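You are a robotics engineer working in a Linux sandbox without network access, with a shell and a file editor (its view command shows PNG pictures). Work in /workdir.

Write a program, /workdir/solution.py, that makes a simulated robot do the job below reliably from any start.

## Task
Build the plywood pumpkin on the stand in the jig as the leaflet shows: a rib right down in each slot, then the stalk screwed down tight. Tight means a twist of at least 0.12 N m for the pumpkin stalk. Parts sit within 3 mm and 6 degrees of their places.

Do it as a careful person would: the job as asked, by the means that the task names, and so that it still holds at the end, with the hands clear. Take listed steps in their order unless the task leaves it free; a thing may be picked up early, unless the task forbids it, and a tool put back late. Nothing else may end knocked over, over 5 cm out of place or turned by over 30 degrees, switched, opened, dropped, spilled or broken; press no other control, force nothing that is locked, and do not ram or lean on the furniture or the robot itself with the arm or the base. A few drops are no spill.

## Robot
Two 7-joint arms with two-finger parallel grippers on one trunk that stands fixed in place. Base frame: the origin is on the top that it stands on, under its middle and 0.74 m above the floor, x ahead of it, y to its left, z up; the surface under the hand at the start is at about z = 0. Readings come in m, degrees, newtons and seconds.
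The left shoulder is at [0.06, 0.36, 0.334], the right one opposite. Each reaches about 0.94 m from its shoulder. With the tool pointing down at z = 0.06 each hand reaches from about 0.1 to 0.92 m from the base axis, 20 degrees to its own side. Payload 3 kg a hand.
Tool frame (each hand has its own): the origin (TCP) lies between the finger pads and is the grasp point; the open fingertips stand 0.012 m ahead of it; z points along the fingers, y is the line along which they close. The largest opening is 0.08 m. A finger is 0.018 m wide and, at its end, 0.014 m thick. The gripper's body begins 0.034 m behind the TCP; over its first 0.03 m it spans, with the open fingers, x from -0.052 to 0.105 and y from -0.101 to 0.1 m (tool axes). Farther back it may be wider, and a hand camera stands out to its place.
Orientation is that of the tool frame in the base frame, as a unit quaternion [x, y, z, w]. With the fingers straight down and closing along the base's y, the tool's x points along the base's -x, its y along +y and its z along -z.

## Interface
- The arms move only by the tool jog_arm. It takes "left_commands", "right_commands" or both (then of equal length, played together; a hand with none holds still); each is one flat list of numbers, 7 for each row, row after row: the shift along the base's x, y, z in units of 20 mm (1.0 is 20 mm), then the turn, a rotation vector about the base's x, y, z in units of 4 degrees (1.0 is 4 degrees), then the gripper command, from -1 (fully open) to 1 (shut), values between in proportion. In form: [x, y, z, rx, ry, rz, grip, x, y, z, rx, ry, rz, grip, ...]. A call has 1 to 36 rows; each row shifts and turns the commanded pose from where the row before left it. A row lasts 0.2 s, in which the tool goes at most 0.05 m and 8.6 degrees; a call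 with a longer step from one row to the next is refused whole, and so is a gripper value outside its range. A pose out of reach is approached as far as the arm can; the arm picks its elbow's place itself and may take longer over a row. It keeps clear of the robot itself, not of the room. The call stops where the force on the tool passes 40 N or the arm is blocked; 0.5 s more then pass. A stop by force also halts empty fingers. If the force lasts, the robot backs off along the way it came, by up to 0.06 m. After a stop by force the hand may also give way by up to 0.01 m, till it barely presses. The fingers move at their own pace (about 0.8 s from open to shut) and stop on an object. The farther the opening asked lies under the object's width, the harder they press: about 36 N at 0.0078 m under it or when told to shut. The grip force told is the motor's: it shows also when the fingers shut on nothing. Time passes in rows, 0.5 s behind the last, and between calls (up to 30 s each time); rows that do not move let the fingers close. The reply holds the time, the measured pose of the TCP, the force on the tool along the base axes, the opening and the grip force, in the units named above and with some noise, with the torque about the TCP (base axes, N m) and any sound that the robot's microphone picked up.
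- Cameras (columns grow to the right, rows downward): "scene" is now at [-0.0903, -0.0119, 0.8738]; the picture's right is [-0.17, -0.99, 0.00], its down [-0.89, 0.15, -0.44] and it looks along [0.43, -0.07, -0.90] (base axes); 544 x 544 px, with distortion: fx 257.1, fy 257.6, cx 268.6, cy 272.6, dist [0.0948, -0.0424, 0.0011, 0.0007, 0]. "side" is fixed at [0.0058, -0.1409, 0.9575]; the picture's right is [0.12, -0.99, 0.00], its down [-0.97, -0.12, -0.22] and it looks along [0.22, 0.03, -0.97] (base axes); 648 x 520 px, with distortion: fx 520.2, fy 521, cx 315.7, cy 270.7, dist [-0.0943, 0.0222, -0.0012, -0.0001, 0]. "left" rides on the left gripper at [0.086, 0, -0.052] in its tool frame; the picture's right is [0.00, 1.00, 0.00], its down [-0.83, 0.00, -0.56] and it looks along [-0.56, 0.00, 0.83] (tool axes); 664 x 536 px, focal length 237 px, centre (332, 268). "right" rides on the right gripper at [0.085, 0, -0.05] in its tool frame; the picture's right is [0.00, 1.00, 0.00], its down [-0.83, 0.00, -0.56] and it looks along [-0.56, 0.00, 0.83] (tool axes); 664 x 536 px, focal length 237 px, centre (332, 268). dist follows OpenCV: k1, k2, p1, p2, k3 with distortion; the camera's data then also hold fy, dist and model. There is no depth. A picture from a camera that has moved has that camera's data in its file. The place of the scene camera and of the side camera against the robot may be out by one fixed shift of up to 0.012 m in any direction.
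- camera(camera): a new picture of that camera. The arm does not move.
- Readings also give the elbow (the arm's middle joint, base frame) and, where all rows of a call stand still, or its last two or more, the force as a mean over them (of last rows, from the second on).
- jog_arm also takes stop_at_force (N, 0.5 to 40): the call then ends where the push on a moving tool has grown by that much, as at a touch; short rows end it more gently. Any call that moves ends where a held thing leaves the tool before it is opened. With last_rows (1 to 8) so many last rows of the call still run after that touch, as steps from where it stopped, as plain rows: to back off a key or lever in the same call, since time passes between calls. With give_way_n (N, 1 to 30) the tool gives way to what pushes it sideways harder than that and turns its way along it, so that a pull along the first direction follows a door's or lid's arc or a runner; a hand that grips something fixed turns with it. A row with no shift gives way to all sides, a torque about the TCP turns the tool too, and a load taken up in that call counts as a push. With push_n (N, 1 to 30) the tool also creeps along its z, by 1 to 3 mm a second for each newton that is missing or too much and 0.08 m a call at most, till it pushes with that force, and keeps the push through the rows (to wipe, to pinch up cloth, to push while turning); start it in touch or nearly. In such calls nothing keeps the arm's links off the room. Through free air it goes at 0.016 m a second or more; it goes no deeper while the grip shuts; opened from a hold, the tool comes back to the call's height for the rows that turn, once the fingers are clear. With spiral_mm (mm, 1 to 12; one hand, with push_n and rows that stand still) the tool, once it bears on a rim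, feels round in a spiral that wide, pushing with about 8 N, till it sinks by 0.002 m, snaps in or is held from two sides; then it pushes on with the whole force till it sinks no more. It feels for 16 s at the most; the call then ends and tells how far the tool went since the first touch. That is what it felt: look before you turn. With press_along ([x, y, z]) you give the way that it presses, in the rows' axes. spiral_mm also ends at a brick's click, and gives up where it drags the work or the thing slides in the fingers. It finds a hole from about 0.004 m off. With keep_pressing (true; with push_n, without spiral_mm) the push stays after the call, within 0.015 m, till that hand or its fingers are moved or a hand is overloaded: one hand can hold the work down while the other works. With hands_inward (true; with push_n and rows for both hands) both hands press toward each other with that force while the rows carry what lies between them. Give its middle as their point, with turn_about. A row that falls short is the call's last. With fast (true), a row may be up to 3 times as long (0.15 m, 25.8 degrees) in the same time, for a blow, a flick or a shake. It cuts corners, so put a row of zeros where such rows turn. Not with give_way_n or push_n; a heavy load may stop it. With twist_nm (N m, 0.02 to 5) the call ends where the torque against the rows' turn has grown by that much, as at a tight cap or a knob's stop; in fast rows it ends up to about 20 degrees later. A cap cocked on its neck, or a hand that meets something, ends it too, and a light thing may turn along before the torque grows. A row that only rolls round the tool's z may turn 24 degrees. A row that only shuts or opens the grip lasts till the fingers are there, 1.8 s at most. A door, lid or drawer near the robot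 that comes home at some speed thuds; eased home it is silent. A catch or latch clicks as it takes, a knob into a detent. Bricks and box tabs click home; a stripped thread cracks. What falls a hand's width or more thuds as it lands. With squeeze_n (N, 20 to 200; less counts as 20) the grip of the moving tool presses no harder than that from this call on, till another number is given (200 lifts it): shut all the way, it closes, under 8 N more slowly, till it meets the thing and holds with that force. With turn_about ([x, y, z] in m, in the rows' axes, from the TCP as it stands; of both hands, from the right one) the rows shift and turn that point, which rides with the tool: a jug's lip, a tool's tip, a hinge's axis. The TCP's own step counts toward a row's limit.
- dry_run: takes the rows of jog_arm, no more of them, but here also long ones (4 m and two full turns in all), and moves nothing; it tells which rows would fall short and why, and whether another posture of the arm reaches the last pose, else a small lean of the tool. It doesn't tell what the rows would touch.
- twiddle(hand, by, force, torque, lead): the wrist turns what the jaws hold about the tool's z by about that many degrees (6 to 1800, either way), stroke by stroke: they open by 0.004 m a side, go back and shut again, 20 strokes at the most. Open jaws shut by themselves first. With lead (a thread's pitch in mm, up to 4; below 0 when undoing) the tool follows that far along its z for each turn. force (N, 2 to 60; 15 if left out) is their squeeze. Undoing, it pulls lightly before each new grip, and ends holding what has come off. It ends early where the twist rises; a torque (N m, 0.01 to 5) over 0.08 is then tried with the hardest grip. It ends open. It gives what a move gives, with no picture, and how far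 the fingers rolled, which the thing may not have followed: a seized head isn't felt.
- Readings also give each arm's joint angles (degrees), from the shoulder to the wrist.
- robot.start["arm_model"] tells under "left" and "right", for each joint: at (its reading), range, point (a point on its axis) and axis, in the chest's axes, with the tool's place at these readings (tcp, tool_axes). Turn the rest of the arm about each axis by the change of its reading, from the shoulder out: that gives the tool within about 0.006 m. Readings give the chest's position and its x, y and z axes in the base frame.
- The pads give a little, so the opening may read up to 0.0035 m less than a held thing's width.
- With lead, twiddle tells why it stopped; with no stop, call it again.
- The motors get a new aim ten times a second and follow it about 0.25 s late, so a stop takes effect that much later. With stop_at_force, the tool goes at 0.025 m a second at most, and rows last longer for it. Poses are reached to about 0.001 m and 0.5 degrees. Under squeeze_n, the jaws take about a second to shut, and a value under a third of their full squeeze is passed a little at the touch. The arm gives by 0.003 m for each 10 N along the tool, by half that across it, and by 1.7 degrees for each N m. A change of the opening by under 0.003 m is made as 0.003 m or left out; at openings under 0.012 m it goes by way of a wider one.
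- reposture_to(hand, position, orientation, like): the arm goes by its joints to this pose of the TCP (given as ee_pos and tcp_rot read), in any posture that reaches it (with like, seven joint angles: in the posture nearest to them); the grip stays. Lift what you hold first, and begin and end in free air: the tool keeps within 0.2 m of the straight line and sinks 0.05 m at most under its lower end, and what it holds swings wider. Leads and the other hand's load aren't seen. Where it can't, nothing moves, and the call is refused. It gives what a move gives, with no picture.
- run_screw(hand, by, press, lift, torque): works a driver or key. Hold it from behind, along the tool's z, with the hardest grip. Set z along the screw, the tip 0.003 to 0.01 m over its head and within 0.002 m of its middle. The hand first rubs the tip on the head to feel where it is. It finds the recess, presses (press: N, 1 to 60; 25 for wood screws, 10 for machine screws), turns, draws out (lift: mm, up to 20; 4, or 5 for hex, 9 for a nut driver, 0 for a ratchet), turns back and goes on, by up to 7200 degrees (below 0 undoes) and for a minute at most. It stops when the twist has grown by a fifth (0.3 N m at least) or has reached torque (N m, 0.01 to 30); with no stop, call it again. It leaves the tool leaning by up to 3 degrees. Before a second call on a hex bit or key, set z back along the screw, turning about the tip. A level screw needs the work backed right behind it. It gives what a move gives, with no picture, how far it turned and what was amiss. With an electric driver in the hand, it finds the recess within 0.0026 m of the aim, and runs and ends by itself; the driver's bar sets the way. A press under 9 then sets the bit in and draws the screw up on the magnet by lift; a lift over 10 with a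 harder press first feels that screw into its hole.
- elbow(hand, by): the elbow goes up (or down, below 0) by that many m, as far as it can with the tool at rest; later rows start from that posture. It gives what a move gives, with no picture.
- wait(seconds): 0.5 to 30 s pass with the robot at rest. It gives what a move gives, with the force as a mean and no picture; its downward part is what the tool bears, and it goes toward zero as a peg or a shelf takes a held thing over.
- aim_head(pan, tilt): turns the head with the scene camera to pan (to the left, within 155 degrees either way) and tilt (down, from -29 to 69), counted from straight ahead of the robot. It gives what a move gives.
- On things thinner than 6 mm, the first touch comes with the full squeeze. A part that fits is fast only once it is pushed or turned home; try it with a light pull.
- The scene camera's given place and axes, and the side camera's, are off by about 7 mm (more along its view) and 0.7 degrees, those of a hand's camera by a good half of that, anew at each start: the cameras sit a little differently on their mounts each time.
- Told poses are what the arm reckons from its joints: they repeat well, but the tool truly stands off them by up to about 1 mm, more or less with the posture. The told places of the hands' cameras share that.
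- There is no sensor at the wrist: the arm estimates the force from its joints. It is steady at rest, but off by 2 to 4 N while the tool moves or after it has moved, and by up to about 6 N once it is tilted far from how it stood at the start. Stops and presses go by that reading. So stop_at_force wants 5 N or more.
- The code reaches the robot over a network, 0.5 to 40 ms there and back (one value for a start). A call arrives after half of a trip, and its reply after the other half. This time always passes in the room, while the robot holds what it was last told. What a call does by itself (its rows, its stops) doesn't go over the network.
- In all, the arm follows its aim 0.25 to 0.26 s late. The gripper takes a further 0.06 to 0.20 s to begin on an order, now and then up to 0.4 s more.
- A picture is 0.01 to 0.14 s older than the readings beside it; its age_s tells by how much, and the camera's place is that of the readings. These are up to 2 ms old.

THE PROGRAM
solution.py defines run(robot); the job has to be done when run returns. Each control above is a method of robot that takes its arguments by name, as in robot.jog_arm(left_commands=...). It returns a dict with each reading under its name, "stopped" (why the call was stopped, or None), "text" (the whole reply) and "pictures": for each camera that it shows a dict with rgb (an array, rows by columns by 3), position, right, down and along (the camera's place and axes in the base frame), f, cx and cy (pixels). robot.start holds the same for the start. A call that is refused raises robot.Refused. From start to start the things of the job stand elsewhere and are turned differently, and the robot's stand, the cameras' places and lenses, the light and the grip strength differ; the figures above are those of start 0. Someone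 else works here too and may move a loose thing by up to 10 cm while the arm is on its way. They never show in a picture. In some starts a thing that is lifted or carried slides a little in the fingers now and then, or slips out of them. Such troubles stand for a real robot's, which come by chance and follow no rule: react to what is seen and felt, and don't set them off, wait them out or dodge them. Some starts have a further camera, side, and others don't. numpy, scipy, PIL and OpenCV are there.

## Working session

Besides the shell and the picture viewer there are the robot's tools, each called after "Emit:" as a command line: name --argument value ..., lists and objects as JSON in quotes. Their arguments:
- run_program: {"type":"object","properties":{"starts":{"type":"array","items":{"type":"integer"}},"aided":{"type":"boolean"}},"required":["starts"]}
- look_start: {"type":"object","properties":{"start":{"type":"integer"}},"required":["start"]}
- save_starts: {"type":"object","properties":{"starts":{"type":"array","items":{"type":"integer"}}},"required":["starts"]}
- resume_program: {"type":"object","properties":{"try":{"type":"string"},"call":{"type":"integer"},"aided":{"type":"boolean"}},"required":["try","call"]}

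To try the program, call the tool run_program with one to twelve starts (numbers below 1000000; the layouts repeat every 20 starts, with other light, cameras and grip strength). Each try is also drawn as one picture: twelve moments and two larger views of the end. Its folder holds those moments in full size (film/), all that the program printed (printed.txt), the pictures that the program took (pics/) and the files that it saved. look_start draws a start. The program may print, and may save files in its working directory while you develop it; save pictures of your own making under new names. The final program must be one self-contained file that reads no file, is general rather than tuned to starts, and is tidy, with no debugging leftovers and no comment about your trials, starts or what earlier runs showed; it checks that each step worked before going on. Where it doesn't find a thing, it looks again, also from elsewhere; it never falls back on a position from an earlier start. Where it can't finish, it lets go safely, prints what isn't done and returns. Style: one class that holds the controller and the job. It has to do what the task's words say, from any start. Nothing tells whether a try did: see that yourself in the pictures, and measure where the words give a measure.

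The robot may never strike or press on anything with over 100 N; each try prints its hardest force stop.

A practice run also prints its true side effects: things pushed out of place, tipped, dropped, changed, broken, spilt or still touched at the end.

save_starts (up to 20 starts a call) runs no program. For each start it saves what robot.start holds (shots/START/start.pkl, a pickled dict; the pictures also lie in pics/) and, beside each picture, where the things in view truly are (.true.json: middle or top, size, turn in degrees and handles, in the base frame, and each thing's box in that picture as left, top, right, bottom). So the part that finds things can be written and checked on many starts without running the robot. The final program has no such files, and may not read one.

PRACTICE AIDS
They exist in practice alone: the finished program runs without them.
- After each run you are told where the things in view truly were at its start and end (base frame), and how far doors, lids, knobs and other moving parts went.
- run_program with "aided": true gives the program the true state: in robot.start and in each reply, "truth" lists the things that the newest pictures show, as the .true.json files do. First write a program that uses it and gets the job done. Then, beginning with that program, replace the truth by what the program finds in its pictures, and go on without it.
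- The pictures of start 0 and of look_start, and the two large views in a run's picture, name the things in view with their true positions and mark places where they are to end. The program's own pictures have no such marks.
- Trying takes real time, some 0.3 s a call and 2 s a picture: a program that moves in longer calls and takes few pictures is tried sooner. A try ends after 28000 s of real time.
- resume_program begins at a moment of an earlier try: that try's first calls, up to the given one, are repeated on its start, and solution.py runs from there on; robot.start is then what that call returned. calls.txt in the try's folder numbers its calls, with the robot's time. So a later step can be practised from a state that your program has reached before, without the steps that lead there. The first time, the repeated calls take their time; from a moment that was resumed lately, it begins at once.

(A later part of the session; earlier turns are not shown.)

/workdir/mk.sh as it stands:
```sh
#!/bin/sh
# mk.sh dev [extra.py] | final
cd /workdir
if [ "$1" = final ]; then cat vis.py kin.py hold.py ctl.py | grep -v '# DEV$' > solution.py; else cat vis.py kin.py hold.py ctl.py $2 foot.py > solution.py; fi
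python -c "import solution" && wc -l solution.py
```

```bash
cd /workdir && sed -n 800,1061p ctl.py; cat drop.py
```

```text
    def rib_gap(self, goal):
        return apply(inverse(goal) @ self.tool() @ self.arm.held, TENON)[2] - TENON[2]

    def push_rib_down(self, goal, asides):
        """Lowers the rib into its slot. Where it lands on a rim, lifts it and tries again, a hair aside."""
        for tenon, tongue, sideways in asides:
            tilt = turn([0, 1, 0], (tongue - tenon) * MM / (TONGUE - TENON)[2] / DEG)
            line = goal @ pose_of(TENON + [tenon * MM, sideways * MM, 0], tilt) @ pose_of(-TENON) @ inverse(self.arm.held)
            if self.feel(raised(line, 0.017), force=8, step=0.003):
                self.feel(raised(line, -0.004), force=6, step=0.0015)
            note('gap', round(self.rib_gap(goal) * 1000, 1), np.round((apply(inverse(goal) @ self.tool() @ self.arm.held, np.array([TENON, TONGUE])) - [TENON, TONGUE])[:, :2] * 1000, 1).tolist())  # DEV
            for entered, force in ((LEAD_IN, 13), (0.008, 22)):
                if 0.0015 < self.rib_gap(goal) < entered and self.holding():
                    self.feel(raised(self.tool(), -force / 3000 - self.rib_gap(goal)), force=force, step=0.001)
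                    note('firm', force, round(self.rib_gap(goal) * 1000, 1))  # DEV
            if not (0.008 < self.rib_gap(goal) < 0.015 and self.holding()):
                return

    def insert_rib(self, slot):
        """Lines the held rib up over the slot, pushes it down and lets go. Backs off if it has shifted or won't go."""
        if not self.carry_rib(self.slot_pose(slot)):
            return
        stand_seen = True
        for asides in PECKS:
            view = self.look()
            stand_seen = self.follow_stand([view], [Record(shape=RIB, pose=view.tool @ self.arm.held)])
            if not (stand_seen and self.rib_stayed(view)):
                break
            goal = self.slot_pose(slot)
            self.last_place = apply(goal, RIB_CENTRE)
            self.push_rib_down(goal, asides)
            if self.rib_gap(goal) < 0.008 or not self.holding():
                self.let_go(NARROW)
                view = self.look()
                self.follow_stand([view], [Record(shape=RIB, pose=goal)])
                self.check_rib(slot, [view])
                slot in self.seated or note('NOT SEATED', slot)  # DEV
                return
            self.move(raised(self.tool(), HOVER - self.rib_gap(goal)), step=0.008)
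        note('BACKOFF')  # DEV
        outward = shifted(self.tool(), self.slot_pose(slot)[:3, :3] @ OUTBOARD[:3, 3])
        self.feel(outward, self.lifted(outward, 0.14), force=8)
        if not (stand_seen or self.follow_stand(self.look_round(self.stand.pose[:3, 3], 0.33, 0.13, 3, [self.arm]))):
            raise RuntimeError('the stand has left its place')

    def deliver_rib(self, wanted):
        """Gets the held rib into a slot, by way of the other hand if need be; failing that, lays it down."""
        missed = []
        for _ in range(7):
            if not self.see_held_rib():
                break
            slot = self.slot_for_held_rib(wanted, missed) if len(missed) < 3 else None
            missed = [] if slot is None else missed + [slot]
            if slot is not None:
                self.insert_rib(slot)
            elif not self.hand_over():
                break
        if self.holding():
            note('LAYDOWN')  # DEV
            face = np.array([0, 1, 0])
            self.put_down(face if self.arm.held[2, 1] < 0 else -face)
        elif self.arm.held is not None:
            self.last_place = (self.tool() @ self.arm.held @ pose_of(RIB_CENTRE))[:3, 3]
            note('LOST', np.round(self.last_place, 3))  # DEV
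            self.let_go(NARROW)

    def ribs_are_down(self):
        """Checks all the slots once more from several sides."""
        views = self.look_round(self.stand.pose[:3, 3], 0.22, 0.06, 3)
        self.follow_stand(views)
        return all([self.check_rib(int(slot), views) for slot in SLOT_HEADINGS])

    def set_ribs(self):
        for _ in range(24):
            if not self.empty_slots() and self.ribs_are_down():
                return
            self.deliver_rib(self.fetch_rib())
        raise RuntimeError('the ribs would not go into their slots')

    # ---- the stalk

    def search_stalk(self):
        """Looks for the stalk round where it was last, then round the stand and to both sides; closely if in doubt."""
        middle, self.stalk = self.stand.pose[:3, 3], None
        for place in (self.last_place, middle * [0.5, 1, 1], middle, middle + [-0.1, 0.3, 0], middle + [0, -0.28, 0]):
            views = self.look_round(place, 0.28, 0.08, 3)
            stalk = find_stalk(views, place, 0.35, self.things()) if views else None
            if stalk and stalk.match < 0.8:
                spot = stalk.pose[:3, 3]
                near = self.look_round(spot, 0.17 + spot[2] / 2, 0.05, 3)
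                stalk = max(stalk, find_stalk((near + views)[:3], spot, 0.06, self.things()), key=match_of)
            if stalk:
                note('stalk at', pp(stalk.pose), round(stalk.match, 2))  # DEV
                self.stalk = stalk
                return
        raise RuntimeError('the stalk was not found')

    def stalk_plans(self):
        """Ways to grip the stalk: along its axis if there is room for the hand, else as nearly so as can be."""
        pose, space = self.stalk.pose, self.space()
        pose = pose @ spin(heading(pose[2]))
        return [Record(cost=cost + hold.cost + (arm is not self.arms[0]) * 3, arm=arm, pose=pose, hold=hold)
                for arm in self.arms
                for hold, cost in zip(STALK_HOLDS, self.hold_costs(arm, pose, STALK_HOLDS, space))]

    def take_stalk(self, plan):
        """Grips the stalk, if it is still as it was seen. Tells whether it is in the fingers."""
        before, self.stalk, self.last_place = self.stalk.pose, None, plan.pose[:3, 3]
        standing = before[2, 2] > 0.99
        seen = fit_stalk([self.look()], before, self.things(), [3, 3, 0.5] if standing else 2, 0.3 if standing else 2)
        note('stalk near', seen and (pp(seen.pose), round(seen.match, 2)))  # DEV
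        return seen and self.grip(shifted(plan.pose, (seen.pose - before)[:3, 3]), plan.hold, STALK_RIM)

    def see_held_stalk(self):
        """Looks at the stalk in the fingers and notes how it sits there. Gives the view, or None if it is gone."""
        if not self.holding():
            return None
        view = self.look()
        expected = view.tool @ self.arm.held
        stalk = fit_stalk([view], expected, [], 1.5, 1.5, reaches=(4, 3, 2))
        if match_of(stalk) < 0.65:
            guess = climb(stalk_score([view]), [expected], inverse(self.arm.held)[:3, 3], 4, [6, 6, 0])[0]
            stalk = max(stalk, fit_stalk([view], guess, [], 4, 6), key=match_of)
            note('STALK SLID')  # DEV
        if stalk:
            self.arm.held = inverse(view.tool) @ stalk.pose
            note('held stalk', pp(self.arm.held), round(stalk.match, 2))  # DEV
        return view

    def stalk_in_line(self):
        """Whether the stalk lies along the fingers, so that a roll of the wrist turns it about its own axis."""
        return self.holding() and lean_of(self.arm.held) < 6 and np.linalg.norm(self.arm.held[:2, 3]) < 0.004

    def stalk_hand(self, height, yaw):
        """The hand's pose that holds the stalk upright over the stud, with its foot at that height."""
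        plumb = hand_pose(0, yaw)[:3, :3]
        rotation = Rotation.align_vectors([UP], [plumb @ self.arm.held[:3, 2]])[0].as_matrix() @ plumb
        return pose_of(apply(self.stand.pose, height * UP) - rotation @ self.arm.held[:3, 3], rotation)

    def stalk_foot(self):
        """The held stalk's foot in the stand's axes."""
        return (inverse(self.stand.pose) @ self.tool() @ self.arm.held)[:3, 3]

    def centre_stalk(self, yaw):
        """Lowers the stalk to just over the stud, correcting by eye. Tells whether it is centred there."""
        for height in (0.137, 0.131, 0.131, 0.131, None):
            view = self.see_held_stalk()
            if not self.stalk_in_line():
                return False
            self.follow_stand([view], [Record(shape=STALK, pose=view.tool @ self.arm.held)])
            foot = self.stalk_foot()
            note('foot', np.round(foot * 1000, 1))  # DEV
            if height is None or (foot[2] < 0.133 and np.linalg.norm(foot[:2]) < 0.4 * MM):
                return np.linalg.norm(foot[:2]) < 1 * MM
            self.move(self.stalk_hand(height, yaw), step=0.008, step_degrees=3)
        return False

    def start_stalk(self):
        """Sets the held stalk on the stud and starts its thread. Tells whether it took."""
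        yaw = heading(self.stand.pose[:3, 3] - self.arm.shoulder) - 45 * self.arm.side + 50
        for _ in range(4):
            turning = [self.stalk_hand(0.125, yaw - angle) for angle in (0, 60, 120)]
            if not (self.travel(self.stalk_hand(0.15, yaw), *turning) and self.centre_stalk(yaw)):
                if self.stalk_in_line():
                    continue
                return False
            self.feel(self.stalk_hand(0.119, yaw), force=5, step=0.0015)
            note('ON', np.round(self.stalk_foot() * 1000, 1))  # DEV
            for _ in range(2):
                foot = self.tool()[:3, :3] @ self.arm.held[:3, 3]
                self.call('jog_arm', push_n=5, turn_about=foot.tolist(),
                          **self.commands([spin(-angle) for angle in range(0, 61, 12)]))
                note('turned', np.round(self.stalk_foot() * 1000, 1))  # DEV
            if not self.see_held_stalk():
                return False
            note('turned, seen', np.round(self.stalk_foot() * 1000, 1))  # DEV
            if self.stalk_foot()[2] < 0.125 or not self.feel(raised(self.tool(), 0.008), force=6, step=0.002):
                return True
        return False

    def stalk_on_stud(self):
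        """How far the stalk's foot stands over the hub, seen from above. None if it is not on the stud."""
        view = self.look()
        stalk = max((fit_stalk([view], raised(self.stand.pose, (HUB_TOP + up) * MM), self.things(), [1, 1, 3], 0.5)
                     for up in (0, 6)), key=match_of)
        note('end stalk', stalk and (pp(inverse(self.stand.pose) @ stalk.pose), stalk.match))  # DEV
        return stalk and (inverse(self.stand.pose) @ stalk.pose)[2, 3] - HUB_TOP * MM

    def screw_stalk(self):
        """Turns the stalk down till the twist is reached, and looks that it sits on the hub."""
        for _ in range(6):
            stopped = self.call('twiddle', hand=self.arm.name, by=1800, force=15, torque=TIGHT_NM, lead=1.0)
            note('twiddle', stopped, np.round(self.stalk_foot() * 1000, 1), self.reading('torque'))  # DEV
            if stopped:
                break
        self.last_place = self.stand.pose[:3, 3]
        self.let_go(WIDE)
        standing = self.stalk_on_stud()
        self.tight = standing is not None and standing < 1.5 * MM and 'twist' in (stopped or '')

    def bring_stalk(self):
        """Takes the gripped stalk to the stud, unless it is on it. Tells whether it is ready to be screwed down."""
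        foot = self.stalk_foot()
        if self.stalk_in_line() and np.linalg.norm(foot[:2]) < 2.5 * MM and foot[2] < 0.125:
            return True
        self.feel(raised(backed(self.tool(), 0.015), 0.02), force=12)
        return bool(self.see_held_stalk()) and self.stalk_in_line() and self.start_stalk()

    def set_stalk(self):
        if self.stalk:
            self.last_place = self.stalk.pose[:3, 3]
        self.use(self.arms[0])
        fell = False
        for _ in range(12):
            self.search_stalk()
            if fell and np.linalg.norm((self.stalk.pose - self.stand.pose)[:2, 3]) > 0.1:
                fell = False
                self.set_ribs()
            plan = self.go_for(self.stalk_plans())
            if plan is None:
                if not self.drag(self.stalk, STALK_RIM, STALK_CORE):
                    raise RuntimeError('the stalk cannot be gripped where it lies')
                continue
            self.tried.append(plan)
            if self.take_stalk(plan) and self.bring_stalk():
                self.screw_stalk()
                if self.tight:
                    return
            elif self.holding():
                self.put_down(UP)
            if self.arm.held is not None:
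                self.last_place, fell = self.tool()[:3, 3], True
                note('LOST stalk', np.round(self.last_place, 3))  # DEV
                self.let_go(WIDE)
        raise RuntimeError('the stalk would not go on')

    # ---- all of it

    def leave(self):
        """Sets down whatever a hand still holds, and takes the hands away."""
        for self.arm in (self.arm, self.other_arm()):
            if self.holding():
                self.lower_and_let_go()
            self.rest()

    def run(self):
        try:
            self.survey()
            self.set_ribs()
            self.set_stalk()
        except (RuntimeError, self.robot.Refused) as trouble:
            print('Stopped:', trouble)
        self.leave()
        if len(self.seated) == len(SLOT_HEADINGS) and self.tight:
            print('Done: six ribs are down in their slots and the stalk is tight.')
        else:
            print(f'Not done: {len(SLOT_HEADINGS) - len(self.seated)} slots are without a rib;',
                  'the stalk is', 'tight.' if self.tight else 'not screwed down tight.')


def run(robot):
    PumpkinBuilder(robot).run()


import zlib
class Dropper(PumpkinBuilder):
    def __init__(self, robot):
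        super().__init__(robot)
        self.rng = np.random.default_rng(zlib.crc32(np.ascontiguousarray(robot.start['pictures']['left']['rgb']).tobytes()) + SEED)
        self.plan_drops = list(self.rng.choice(6, DROPS, replace=False))
        self.stalk_drops = STALK_DROPS
    def drop_along(self, poses, at):
        for first in range(0, at, 30):
            part = poses[first:min(first + 30, at) + 1]
            rows = self.commands(part)
            if first + 30 >= at:
                self.arm.opening = self.reading('gripper_width') + 0.008
                tail = (poses[at:at + 3] + [poses[min(at + 2, len(poses) - 1)]] * 4)[:5]
                for k, v in self.commands(tail).items(): rows[k] += v
            self.call('jog_arm', **rows)
        self.call('wait', seconds=1)
        self.arm.opening = 0
        self.move(self.arm.aim)
    def carry_rib(self, goal):
        if len(self.seated) in self.plan_drops and apply(self.tool(), self.load_points())[:, 2].min() < 0.09:
            self.plan_drops.remove(len(self.seated))
            poses = self.path([raised(goal, HOVER) @ inverse(self.arm.held)], 0.025, 6)
            at = int(self.rng.integers(1, len(poses)))
            note('DROP', at, len(poses))
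            self.drop_along(poses, at)
            return False
        return super().carry_rib(goal)
    def start_stalk(self):
        if self.stalk_drops:
            self.stalk_drops -= 1
            self.rise()
            goal = pose_of(self.stand.pose[:3, 3] + [0, 0, self.tool()[2, 3]], self.tool()[:3, :3])
            poses = self.path([goal], 0.025, 6)
            at = int(self.rng.integers(1, len(poses)))
            note('DROPSTALK', at, len(poses))
            self.drop_along(poses, at)
            return False
        return super().start_stalk()
SEED, DROPS, STALK_DROPS = 0, 2, 1
def run(robot):
    Dropper(robot).run()
```

```bash
cd /workdir && ./mk.sh dev && cat tr.sh tq.sh tr2.sh foot.py
```

```text
2088 solution.py
#!/bin/sh
# tr.sh RUNGLOB [regex]: notes and remarkable lines of a trace
f=$(ls -d /workdir/runs/$1 | tail -1)/trace.txt
awk '/^[0-9]/{n=$1} /^ /{print n, $0} /^[0-9].*(stopped|thud|dry no|reach|left the tool|force)/ && !/\[\] *(\||$)/{print}' $f | sed 's/  */ /g' | grep -E "${2:-.}" | cut -c1-${W:-170}
#!/bin/sh
# tq.sh RUN from to : key notes only
W=${W:-160} ./tr.sh "$1" | grep -v "check\|stand \| racked\|dry no\|gap \|held \[(\[\|own view\|row .* the force on the tool changed\|survey\|carry\| via \|refused\| spot \|foot\|turned\|hold \[ 59. 0. 101.\] \[180. 0. 180" | awk -v a=${2:-0} -v b=${3:-9999} '$1>=a && $1<=b'
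#!/bin/sh
# tr2.sh RUNGLOB from to : compact full trace
f=$(ls -d /workdir/runs/$1 | tail -1)/trace.txt
awk -v a=$2 -v b=$3 '/^[0-9]/{n=$1} n>=a && n<=b' $f | grep -v "cam$\|VIA\|^ *stand " | sed "s/  */ /g; s/pumpkin//; s/.stop_at_force./saf/; s/the force on the tool changed.*aske*//; s/\['hand', 'like', 'position', 'orientation'\]//; s/\[\] *//g; s/ t[0-9.]* \[/ [/; s/w0.0/w/; s/'push_n', 'spiral_mm', 'press_along'/SP/" | grep -E "${4:-.}" | cut -c1-${W:-150}


import pickle, traceback, warnings
warnings.simplefilter('ignore')
np.set_printoptions(suppress=True, linewidth=200, legacy='1.25')
TRACE = []
def pp(T): return f"{np.round(T[:3,3]*1000,1)} {np.round(Rotation.from_matrix(T[:3,:3]).as_euler('xyz',degrees=True),1)}"
def pm(m): return f"{np.round(m[:3]*1000,1)} {np.round(m[3:]/DEG,1)}"
def note(*a): TRACE.append('    ' + ' '.join(str(x) for x in a).replace('np.float64', ''))
class Spy:
    def __init__(s, r):
        s.r = r; s.start = r.start; s.Refused = r.Refused; s.log = []; s.n = 0; s.elbow = 0
    def __getattr__(s, name):
        def f(**k):
            try: r = getattr(s.r, name)(**k); s.n += 1
            except s.Refused as e: TRACE.append(f"  refused {name} {str(e)[:150]}"); raise
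            c = dict(r)
            c['pictures'] = {n: {**p, 'rgb': cv2.imencode('.png', p['rgb'])[1]} for n, p in (r.get('pictures') or {}).items()}
            s.log.append((name, k, c))
            if name == 'dry_run':
                if 'every row' not in r['text']: TRACE.append(f"{s.n} dry no {r['text'][-130:]}") if 'another' not in r['text'] or len(next(iter(k.values()))) > 7 else 0
                return r
            if name == 'camera':
                TRACE.append(f"{s.n} cam"); return r
            h = k.get('hand') or ('left' if 'left_commands' in k else 'right' if 'right_commands' in k else 'left'); p = np.array(r[h + '_ee_pos']); R = Rotation.from_quat(r[h + '_tcp_rot']).as_matrix()
            t = [t for t in r.get('truth', []) if 'rib' in t['name'] or 'stalk' in t['name']]
            t = min(t, key=lambda t: np.linalg.norm(np.array(t['centre']) - p), default=None)
            tt = f"| {t['name'][8:]} {np.round((np.array(t['centre'])-p)@R*1000).astype(int)} z{t['foot_top_z']} y{t['yaw']} t{t['tilt']}" if t and r[h + '_gripper_width'] < 0.026 and np.linalg.norm(np.array(t['centre']) - p) < 0.09 else ''
            ex = [l.replace('(left hand)','').replace('(right hand)','').replace('stopped in ','')[:60] for l in r['text'].split('\n') if not l.startswith(('hardest', 'stops so', 't:', 'left_', 'right_', 'chest', 'head', 'left joints', 'right joints', 'truth'))]
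            s.elbow = min(s.elbow, r['right_elbow'][1])
            TRACE.append(f"{s.n} {name[:3]}{h[0]} t{r['t']} {np.round(p*1000,1)} w{r[h + '_gripper_width']} F{r[h + '_contact_force']} {[x for x in k if 'comm' not in x]} {ex} {tt}")
            return r
        return f
real_run = run
def run(robot):
    spy = Spy(robot)
    try:
        real_run(spy)
    except Exception:
        print(traceback.format_exc()[-900:])
    finally:
        open('trace.txt', 'w').write('\n'.join(TRACE) + '\n')
        pickle.dump((robot.start, spy.log), open('spy.pkl', 'wb'))
        print(spy.elbow, ' '.join([l.split()[0] for l in TRACE if l.startswith('    ') and l.split()[0].isupper() and l.split()[0] not in ('ON',)][:30]), 'pecks', sum(l.startswith('    gap') for l in TRACE))
```

Emit:
run_program --starts '[88,73,99,80]'

```text
start 88: the program ran to its end; ended at 550 s after 413 calls; force stops 0; side effects: none; picture: runs/030_start88/film.png
truly, at the start (base frame, m): pumpkin rib middle [0.25, 0.051, 0.067], turned 90.0 degrees; pumpkin rib middle [0.315, 0.051, 0.067], turned 90.0 degrees; pumpkin rib middle [0.38, 0.051, 0.067], turned 90.0 degrees; pumpkin rib middle [0.25, -0.321, 0.067], turned -90.0 degrees; pumpkin rib middle [0.315, -0.321, 0.067], turned -90.0 degrees; pumpkin rib middle [0.38, -0.321, 0.067], turned -90.0 degrees; pumpkin stalk middle [0.067, -0.179, 0.021], turned 42.0 degrees; pumpkin leaflet middle [0.542, -0.126, 0.133], turned -86.0 degrees; slotted oak stand middle [0.315, -0.135, 0.064], turned -90.0 degrees; bow-tie wedge middle [0.345, 0.2, 0.007], turned -20.0 degrees; bow-tie wedge middle [0.275, 0.2, 0.007], turned -120.0 degrees; grooved frame rail middle [0.31, 0.27, 0.011], turned 0.0 degrees
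truly, at the end (base frame, m): pumpkin rib middle [0.271, -0.11, 0.067], turned 150.0 degrees; pumpkin rib middle [0.314, -0.085, 0.067], turned 90.0 degrees; pumpkin rib middle [0.358, -0.11, 0.067], turned 31.0 degrees; pumpkin rib middle [0.271, -0.16, 0.067], turned -149.0 degrees; pumpkin rib middle [0.315, -0.185, 0.067], turned -90.0 degrees; pumpkin rib middle [0.358, -0.16, 0.067], turned -30.0 degrees; pumpkin stalk middle [0.315, -0.135, 0.139], turned 127.0 degrees
Done: six ribs are down in their slots and the stalk is tight.
-0.3951 STALK pecks 6

start 73: the program ran to its end; ended at 473 s after 292 calls; force stops 0; side effects: none; picture: runs/030_start73/film.png
truly, at the start (base frame, m): pumpkin rib middle [0.25, 0.051, 0.067], turned 90.0 degrees; pumpkin rib middle [0.315, 0.051, 0.067], turned 90.0 degrees; pumpkin rib middle [0.38, 0.051, 0.067], turned 90.0 degrees; pumpkin rib middle [0.25, -0.321, 0.067], turned -90.0 degrees; pumpkin rib middle [0.315, -0.321, 0.067], turned -90.0 degrees; pumpkin rib middle [0.38, -0.321, 0.067], turned -90.0 degrees; pumpkin stalk middle [0.163, -0.212, 0.021], turned 121.0 degrees; pumpkin leaflet middle [0.526, -0.142, 0.133], turned -93.0 degrees; slotted oak stand middle [0.315, -0.135, 0.064], turned -90.0 degrees; bow-tie wedge middle [0.345, 0.2, 0.007], turned -20.0 degrees
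truly, at the end (base frame, m): pumpkin rib middle [0.272, -0.109, 0.067], turned 150.0 degrees; pumpkin rib middle [0.316, -0.085, 0.067], turned 90.0 degrees; pumpkin rib middle [0.359, -0.11, 0.067], turned 30.0 degrees; pumpkin rib middle [0.272, -0.16, 0.067], turned -150.0 degrees; pumpkin rib middle [0.315, -0.185, 0.067], turned -91.0 degrees; pumpkin rib middle [0.359, -0.16, 0.067], turned -31.0 degrees; pumpkin stalk middle [0.315, -0.135, 0.139], turned -168.0 degrees
Done: six ribs are down in their slots and the stalk is tight.
-0.3992  pecks 6

start 99: the program ran to its end; ended at 519 s after 338 calls; force stops 0; side effects: none; picture: runs/030_start99/film.png
truly, at the start (base frame, m): pumpkin rib middle [0.3, 0.001, 0.067], turned 90.0 degrees; pumpkin rib middle [0.365, 0.001, 0.067], turned 90.0 degrees; pumpkin rib middle [0.43, 0.001, 0.067], turned 90.0 degrees; pumpkin rib middle [0.3, -0.371, 0.067], turned -90.0 degrees; pumpkin rib middle [0.365, -0.371, 0.067], turned -90.0 degrees; pumpkin rib middle [0.43, -0.371, 0.067], turned -90.0 degrees; pumpkin stalk middle [0.136, -0.257, 0.021], turned 167.0 degrees; pumpkin leaflet middle [0.585, -0.246, 0.133], turned -82.0 degrees; slotted oak stand middle [0.365, -0.185, 0.064], turned -90.0 degrees; bow-tie wedge middle [0.395, 0.15, 0.007], turned -20.0 degrees; bow-tie wedge middle [0.325, 0.15, 0.007], turned -120.0 degrees; grooved frame rail middle [0.36, 0.22, 0.011], turned 0.0 degrees
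truly, at the end (base frame, m): pumpkin rib middle [0.322, -0.159, 0.067], turned 149.0 degrees; pumpkin rib middle [0.366, -0.135, 0.067], turned 89.0 degrees; pumpkin rib middle [0.409, -0.161, 0.067], turned 29.0 degrees; pumpkin rib middle [0.321, -0.209, 0.067], turned -151.0 degrees; pumpkin rib middle [0.364, -0.235, 0.067], turned -91.0 degrees; pumpkin rib middle [0.408, -0.211, 0.067], turned -31.0 degrees; pumpkin stalk middle [0.365, -0.185, 0.139], turned 112.0 degrees
Done: six ribs are down in their slots and the stalk is tight.
-0.407  pecks 6

start 80: the program ran to its end; ended at 489 s after 315 calls; force stops 0; side effects: none; picture: runs/030_start80/film.png
truly, at the start (base frame, m): pumpkin rib middle [0.3, 0.051, 0.067], turned 90.0 degrees; pumpkin rib middle [0.365, 0.051, 0.067], turned 90.0 degrees; pumpkin rib middle [0.43, 0.051, 0.067], turned 90.0 degrees; pumpkin rib middle [0.3, -0.321, 0.067], turned -90.0 degrees; pumpkin rib middle [0.365, -0.321, 0.067], turned -90.0 degrees; pumpkin rib middle [0.43, -0.321, 0.067], turned -90.0 degrees; pumpkin stalk middle [0.17, -0.247, 0.021], turned -78.0 degrees; pumpkin leaflet middle [0.59, -0.081, 0.133], turned -85.0 degrees; slotted oak stand middle [0.365, -0.135, 0.064], turned -90.0 degrees; bow-tie wedge middle [0.395, 0.2, 0.007], turned -20.0 degrees; bow-tie wedge middle [0.325, 0.2, 0.007], turned -120.0 degrees; grooved frame rail middle [0.36, 0.27, 0.011], turned 0.0 degrees
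truly, at the end (base frame, m): pumpkin rib middle [0.321, -0.11, 0.067], turned 150.0 degrees; pumpkin rib middle [0.365, -0.085, 0.067], turned 90.0 degrees; pumpkin rib middle [0.408, -0.11, 0.067], turned 30.0 degrees; pumpkin rib middle [0.321, -0.16, 0.067], turned -150.0 degrees; pumpkin rib middle [0.364, -0.185, 0.067], turned -90.0 degrees; pumpkin rib middle [0.408, -0.16, 0.067], turned -30.0 degrees; pumpkin stalk middle [0.365, -0.135, 0.139], turned -38.0 degrees
Done: six ribs are down in their slots and the stalk is tight.
-0.376 PUTBACK pecks 6
```

View /workdir/runs/030_start88/film.png

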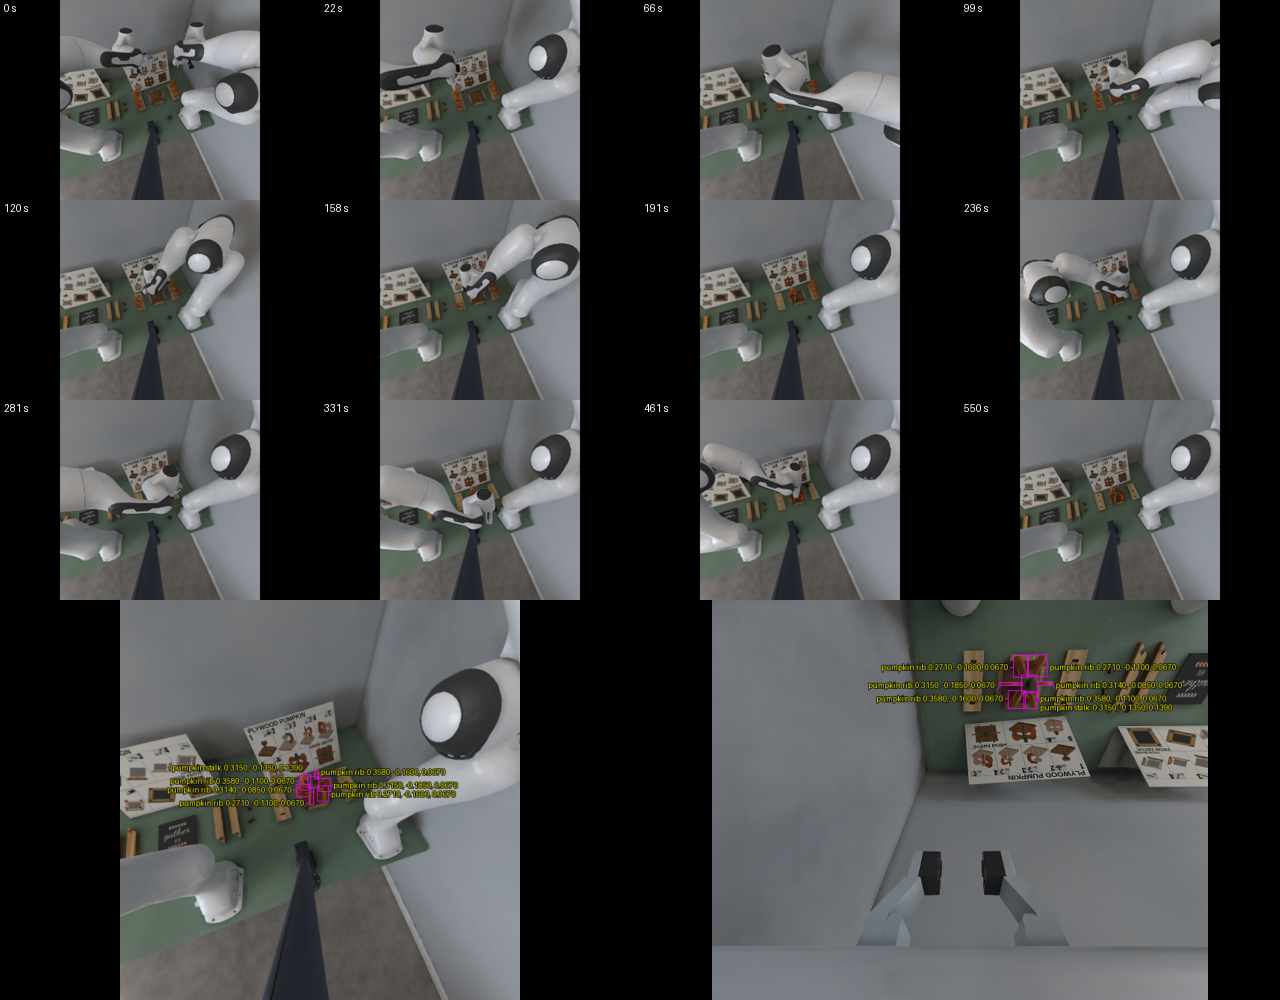

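```bash
cd /workdir && mkdir -p keep/030 && cp vis.py kin.py hold.py ctl.py keep/030/ && ./tq.sh 030_start88 | tail -50
```

```text
208 plan left 33.1 hold [ 49. 0. 114.] [180. 7. 180.] 0.024 lean 7 [42.1, 40.4, 37.6, 96.1, -29.5, 46.8, 1.1]
246 stalk at [ 66.7 -178.4 -0. ] [ -0. -0. -16.9] 0.83
346 plan left 25.0 hold [ 0. 0. 30.] [180. 12. 90.] 0.044 lean 12 [47.6, 26.7, 34.5, 136.4, -36.9, 13.4, 1.9]
347 stalk near ('[ 66.6 -178.4 0. ] [ 0.1 0. -21.8]', 0.9)
353 held stalk [ 5.9 0.1 29.1] [-168.1 -0.3 91.7] 0.82
359 put down [490. 210. 0.] [ 0. 0. 118.2] lean 12 1.1
379 stalk at [490.1 210. -0.3] [-0. -0. -2.6] 0.92
384 plan left 0.2 hold [ 0. 0. 28.] [180. 0. -90.] 0.044 lean 0 [16.6, 14.0, 2.4, 145.5, -1.5, 20.7, 20.0]
385 stalk near ('[489.9 209.9 0. ] [-0.1 0. -3.1]', 0.83)
391 held stalk [ 0.1 0. 27.6] [ 179.8 0.1 -111.3] 0.72
398 held stalk [ 0.2 0. 27.8] [ 179.6 -0.1 -123.6] 0.67
400 held stalk [ 0.5 0. 27.4] [ 179.8 -0. -119. ] 0.69
402 STALK SLID
402 held stalk [ 0.5 0.1 27.5] [ 179.9 -0.2 -119. ] 0.64
403 ON [ 0.2 -0. 124.5]
406 held stalk [ 0.7 0.1 27.2] [-179.9 0. -119.7] 0.71
407 twil t461.4 [ 313.9 -134.3 149.4] w0.0375 F[-1.6, -0.9, 1.0] ['hand', 'by', 'force', 'torque', 'lead'] ['fingers rolled: 1010.0', 'strokes: 7'] 
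407 twiddle None [ -0.2 -0.5 122. ] [0.04, -0.33, -0.21]
408 twil t521.5 [ 313.3 -134.1 147.8] w0.0373 F[-0.7, -1.7, 1.9] ['hand', 'by', 'force', 'torque', 'lead'] ['fingers rolled: 900.0', 'strokes: 6'] 
408 twiddle None [ -0.9 -0.4 120.4] [0.17, -0.14, -0.23]
409 twil t544.5 [ 313.5 -135. 147.4] w0.037 F[1.3, -2.0, 0.6] ['hand', 'by', 'force', 'torque', 'lead'] ['fingers rolled: 135.0', 'strokes: 3', 'stopped: the tw
409 twiddle the twist at the wrist rose to the torque asked for [ 0.4 -1. 120. ] [0.28, 0.24, -0.07]
412 end stalk ('[ 0.4 -0.7 118.5] [0.1 0.1 1.8]', 0.7485071625486234)
```

```bash
cd /workdir && ./mk.sh dev drop.py
```

```text
2132 solution.py
```

Emit:
run_program --starts '[2,8,5,6,7,10]' --aided true

```text
start 2: the program ran to its end; ended at 922 s after 705 calls; force stops 2, the hardest at 40 N; side effects: none; picture: runs/031_start2/film.png
truly, at the start (base frame, m): pumpkin rib middle [0.3, 0.051, 0.067], turned 90.0 degrees; pumpkin rib middle [0.365, 0.051, 0.067], turned 90.0 degrees; pumpkin rib middle [0.43, 0.051, 0.067], turned 90.0 degrees; pumpkin rib middle [0.3, -0.321, 0.067], turned -90.0 degrees; pumpkin rib middle [0.365, -0.321, 0.067], turned -90.0 degrees; pumpkin rib middle [0.43, -0.321, 0.067], turned -90.0 degrees; pumpkin stalk middle [0.176, -0.257, 0.021], turned -142.0 degrees; pumpkin leaflet middle [0.589, -0.212, 0.133], turned -86.0 degrees; slotted oak stand middle [0.365, -0.135, 0.064], turned -90.0 degrees; bow-tie wedge middle [0.395, 0.2, 0.007], turned -20.0 degrees
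truly, at the end (base frame, m): pumpkin rib middle [0.322, -0.109, 0.067], turned 150.0 degrees; pumpkin rib middle [0.366, -0.085, 0.067], turned 90.0 degrees; pumpkin rib middle [0.409, -0.111, 0.067], turned 30.0 degrees; pumpkin rib middle [0.321, -0.159, 0.067], turned -151.0 degrees; pumpkin rib middle [0.364, -0.185, 0.067], turned -91.0 degrees; pumpkin rib middle [0.408, -0.161, 0.067], turned -31.0 degrees; pumpkin stalk middle [0.365, -0.135, 0.139], turned -157.0 degrees
Done: six ribs are down in their slots and the stalk is tight.
-0.3771 DROP LOST FOUND DRAG FOUND LOST FOUND DROP LOST FOUND NOGRIP DROPSTALK LOST STALK pecks 8

start 8: the program ran to its end; ended at 1204 s after 1023 calls; force stops 0; side effects: pressed on wallx+ with the arm or base; picture: runs/031_start8/film.png
truly, at the start (base frame, m): pumpkin rib middle [0.25, 0.051, 0.067], turned 90.0 degrees; pumpkin rib middle [0.315, 0.051, 0.067], turned 90.0 degrees; pumpkin rib middle [0.38, 0.051, 0.067], turned 90.0 degrees; pumpkin rib middle [0.25, -0.321, 0.067], turned -90.0 degrees; pumpkin rib middle [0.315, -0.321, 0.067], turned -90.0 degrees; pumpkin rib middle [0.38, -0.321, 0.067], turned -90.0 degrees; pumpkin stalk middle [0.067, -0.179, 0.021], turned 42.0 degrees; pumpkin leaflet middle [0.542, -0.126, 0.133], turned -86.0 degrees; slotted oak stand middle [0.315, -0.135, 0.064], turned -90.0 degrees; bow-tie wedge middle [0.345, 0.2, 0.007], turned -20.0 degrees
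truly, at the end (base frame, m): pumpkin rib middle [0.315, -0.085, 0.067], turned 90.0 degrees; pumpkin rib middle [0.358, -0.16, 0.067], turned -30.0 degrees; pumpkin rib middle [0.358, -0.11, 0.067], turned 30.0 degrees; pumpkin rib middle [0.271, -0.16, 0.067], turned -150.0 degrees; pumpkin rib middle [0.315, -0.185, 0.067], turned -90.0 degrees; pumpkin rib middle [0.271, -0.11, 0.067], turned 151.0 degrees; pumpkin stalk middle [0.315, -0.135, 0.139], turned -4.0 degrees
Done: six ribs are down in their slots and the stalk is tight.
-0.4521 DROP LOST FOUND LAYDOWN FOUND LAYDOWN STAGES STAGES STAGES STAGES STAGES STAGES STAGES STAGES STAGES STAGES STAGES STAGES STAGES STAGES STAGES STAGES STAGES STAGES STAGES STAGES STAGES STAGES STAGES STAGES pecks 19

start 5: the program ran to its end; ended at 1029 s after 706 calls; force stops 0; side effects: none; picture: runs/031_start5/film.png
truly, at the start (base frame, m): pumpkin rib middle [0.3, 0.051, 0.067], turned 90.0 degrees; pumpkin rib middle [0.365, 0.051, 0.067], turned 90.0 degrees; pumpkin rib middle [0.43, 0.051, 0.067], turned 90.0 degrees; pumpkin rib middle [0.3, -0.321, 0.067], turned -90.0 degrees; pumpkin rib middle [0.365, -0.321, 0.067], turned -90.0 degrees; pumpkin rib middle [0.43, -0.321, 0.067], turned -90.0 degrees; pumpkin stalk middle [0.19, -0.218, 0.021], turned 80.0 degrees; pumpkin leaflet middle [0.584, -0.048, 0.133], turned -83.0 degrees; slotted oak stand middle [0.365, -0.135, 0.064], turned -90.0 degrees; bow-tie wedge middle [0.395, 0.2, 0.007], turned -20.0 degrees
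truly, at the end (base frame, m): pumpkin rib middle [0.322, -0.109, 0.067], turned 149.0 degrees; pumpkin rib middle [0.366, -0.085, 0.067], turned 89.0 degrees; pumpkin rib middle [0.409, -0.111, 0.067], turned 29.0 degrees; pumpkin rib middle [0.321, -0.159, 0.067], turned -150.0 degrees; pumpkin rib middle [0.364, -0.185, 0.067], turned -91.0 degrees; pumpkin rib middle [0.408, -0.161, 0.067], turned -31.0 degrees; pumpkin stalk middle [0.365, -0.135, 0.139], turned -20.0 degrees
Done: six ribs are down in their slots and the stalk is tight.
-0.3751 DROP LOST FOUND STAGES DROP LOST FOUND LAYDOWN FOUND DROPSTALK LOST DRAG STALK pecks 8

start 6: the program ran to its end; ended at 960 s after 722 calls; force stops 0; side effects: none; picture: runs/031_start6/film.png
truly, at the start (base frame, m): pumpkin rib middle [0.3, 0.051, 0.067], turned 90.0 degrees; pumpkin rib middle [0.365, 0.051, 0.067], turned 90.0 degrees; pumpkin rib middle [0.43, 0.051, 0.067], turned 90.0 degrees; pumpkin rib middle [0.3, -0.321, 0.067], turned -90.0 degrees; pumpkin rib middle [0.365, -0.321, 0.067], turned -90.0 degrees; pumpkin rib middle [0.43, -0.321, 0.067], turned -90.0 degrees; pumpkin stalk middle [0.17, -0.118, 0.021], turned 160.0 degrees; pumpkin leaflet middle [0.606, -0.033, 0.133], turned -92.0 degrees; bow-tie wedge middle [0.395, 0.2, 0.007], turned -20.0 degrees; slotted oak stand middle [0.365, -0.135, 0.064], turned -90.0 degrees; bow-tie wedge middle [0.325, 0.2, 0.007], turned -120.0 degrees; grooved frame rail middle [0.36, 0.27, 0.011], turned 0.0 degrees; grooved frame rail middle [0.36, 0.34, 0.011], turned 0.0 degrees
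truly, at the end (base frame, m): pumpkin rib middle [0.408, -0.16, 0.067], turned -30.0 degrees; pumpkin rib middle [0.322, -0.16, 0.067], turned -150.0 degrees; pumpkin rib middle [0.409, -0.11, 0.067], turned 30.0 degrees; pumpkin rib middle [0.365, -0.185, 0.067], turned -90.0 degrees; pumpkin rib middle [0.365, -0.084, 0.067], turned 90.0 degrees; pumpkin rib middle [0.322, -0.109, 0.067], turned 150.0 degrees; pumpkin stalk middle [0.365, -0.135, 0.139], turned -76.0 degrees
Done: six ribs are down in their slots and the stalk is tight.
-0.3808 DROP LOST FOUND STAGES FOUND LAYDOWN FOUND DROP LOST FOUND DROPSTALK LOST STALK pecks 7

start 7: the program ran to its end; ended at 734 s after 509 calls; force stops 0; side effects: none; picture: runs/031_start7/film.png
truly, at the start (base frame, m): pumpkin rib middle [0.3, 0.051, 0.067], turned 90.0 degrees; pumpkin rib middle [0.365, 0.051, 0.067], turned 90.0 degrees; pumpkin rib middle [0.43, 0.051, 0.067], turned 90.0 degrees; pumpkin rib middle [0.3, -0.321, 0.067], turned -90.0 degrees; pumpkin rib middle [0.365, -0.321, 0.067], turned -90.0 degrees; pumpkin rib middle [0.43, -0.321, 0.067], turned -90.0 degrees; pumpkin stalk middle [0.169, -0.174, 0.021], turned -92.0 degrees; pumpkin leaflet middle [0.587, -0.122, 0.133], turned -95.0 degrees; slotted oak stand middle [0.365, -0.135, 0.064], turned -90.0 degrees; bow-tie wedge middle [0.395, 0.2, 0.007], turned -20.0 degrees
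truly, at the end (base frame, m): pumpkin rib middle [0.365, -0.085, 0.067], turned 90.0 degrees; pumpkin rib middle [0.321, -0.11, 0.067], turned 151.0 degrees; pumpkin rib middle [0.408, -0.11, 0.067], turned 30.0 degrees; pumpkin rib middle [0.321, -0.16, 0.067], turned -151.0 degrees; pumpkin rib middle [0.365, -0.185, 0.067], turned -90.0 degrees; pumpkin rib middle [0.408, -0.16, 0.067], turned -29.0 degrees; pumpkin stalk middle [0.365, -0.135, 0.139], turned -131.0 degrees
Done: six ribs are down in their slots and the stalk is tight.
-0.376 DROP LOST FOUND DROP LOST FOUND DROPSTALK LOST pecks 7

start 10: the program ran to its end; ended at 968 s after 736 calls; force stops 1, the hardest at 40 N; side effects: none; picture: runs/031_start10/film.png
truly, at the start (base frame, m): pumpkin rib middle [0.3, 0.051, 0.067], turned 90.0 degrees; pumpkin rib middle [0.365, 0.051, 0.067], turned 90.0 degrees; pumpkin rib middle [0.43, 0.051, 0.067], turned 90.0 degrees; pumpkin rib middle [0.3, -0.321, 0.067], turned -90.0 degrees; pumpkin rib middle [0.365, -0.321, 0.067], turned -90.0 degrees; pumpkin rib middle [0.43, -0.321, 0.067], turned -90.0 degrees; pumpkin stalk middle [0.239, -0.207, 0.021], turned 163.0 degrees; pumpkin leaflet middle [0.598, -0.212, 0.133], turned -97.0 degrees; slotted oak stand middle [0.365, -0.135, 0.064], turned -90.0 degrees; bow-tie wedge middle [0.395, 0.2, 0.007], turned -20.0 degrees
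truly, at the end (base frame, m): pumpkin rib middle [0.322, -0.109, 0.067], turned 150.0 degrees; pumpkin rib middle [0.366, -0.085, 0.067], turned 90.0 degrees; pumpkin rib middle [0.408, -0.11, 0.067], turned 30.0 degrees; pumpkin rib middle [0.224, -0.053, 0.004], turned -77.0 degrees; pumpkin rib middle [0.364, -0.185, 0.067], turned -91.0 degrees; pumpkin rib middle [0.408, -0.16, 0.067], turned -31.0 degrees; pumpkin stalk middle [0.365, -0.135, 0.139], turned 80.0 degrees
Done: six ribs are down in their slots and the stalk is tight.
-0.3771 DROP LOST FOUND DROP LOST FOUND LOST FOUND DROPSTALK LOST pecks 15
```

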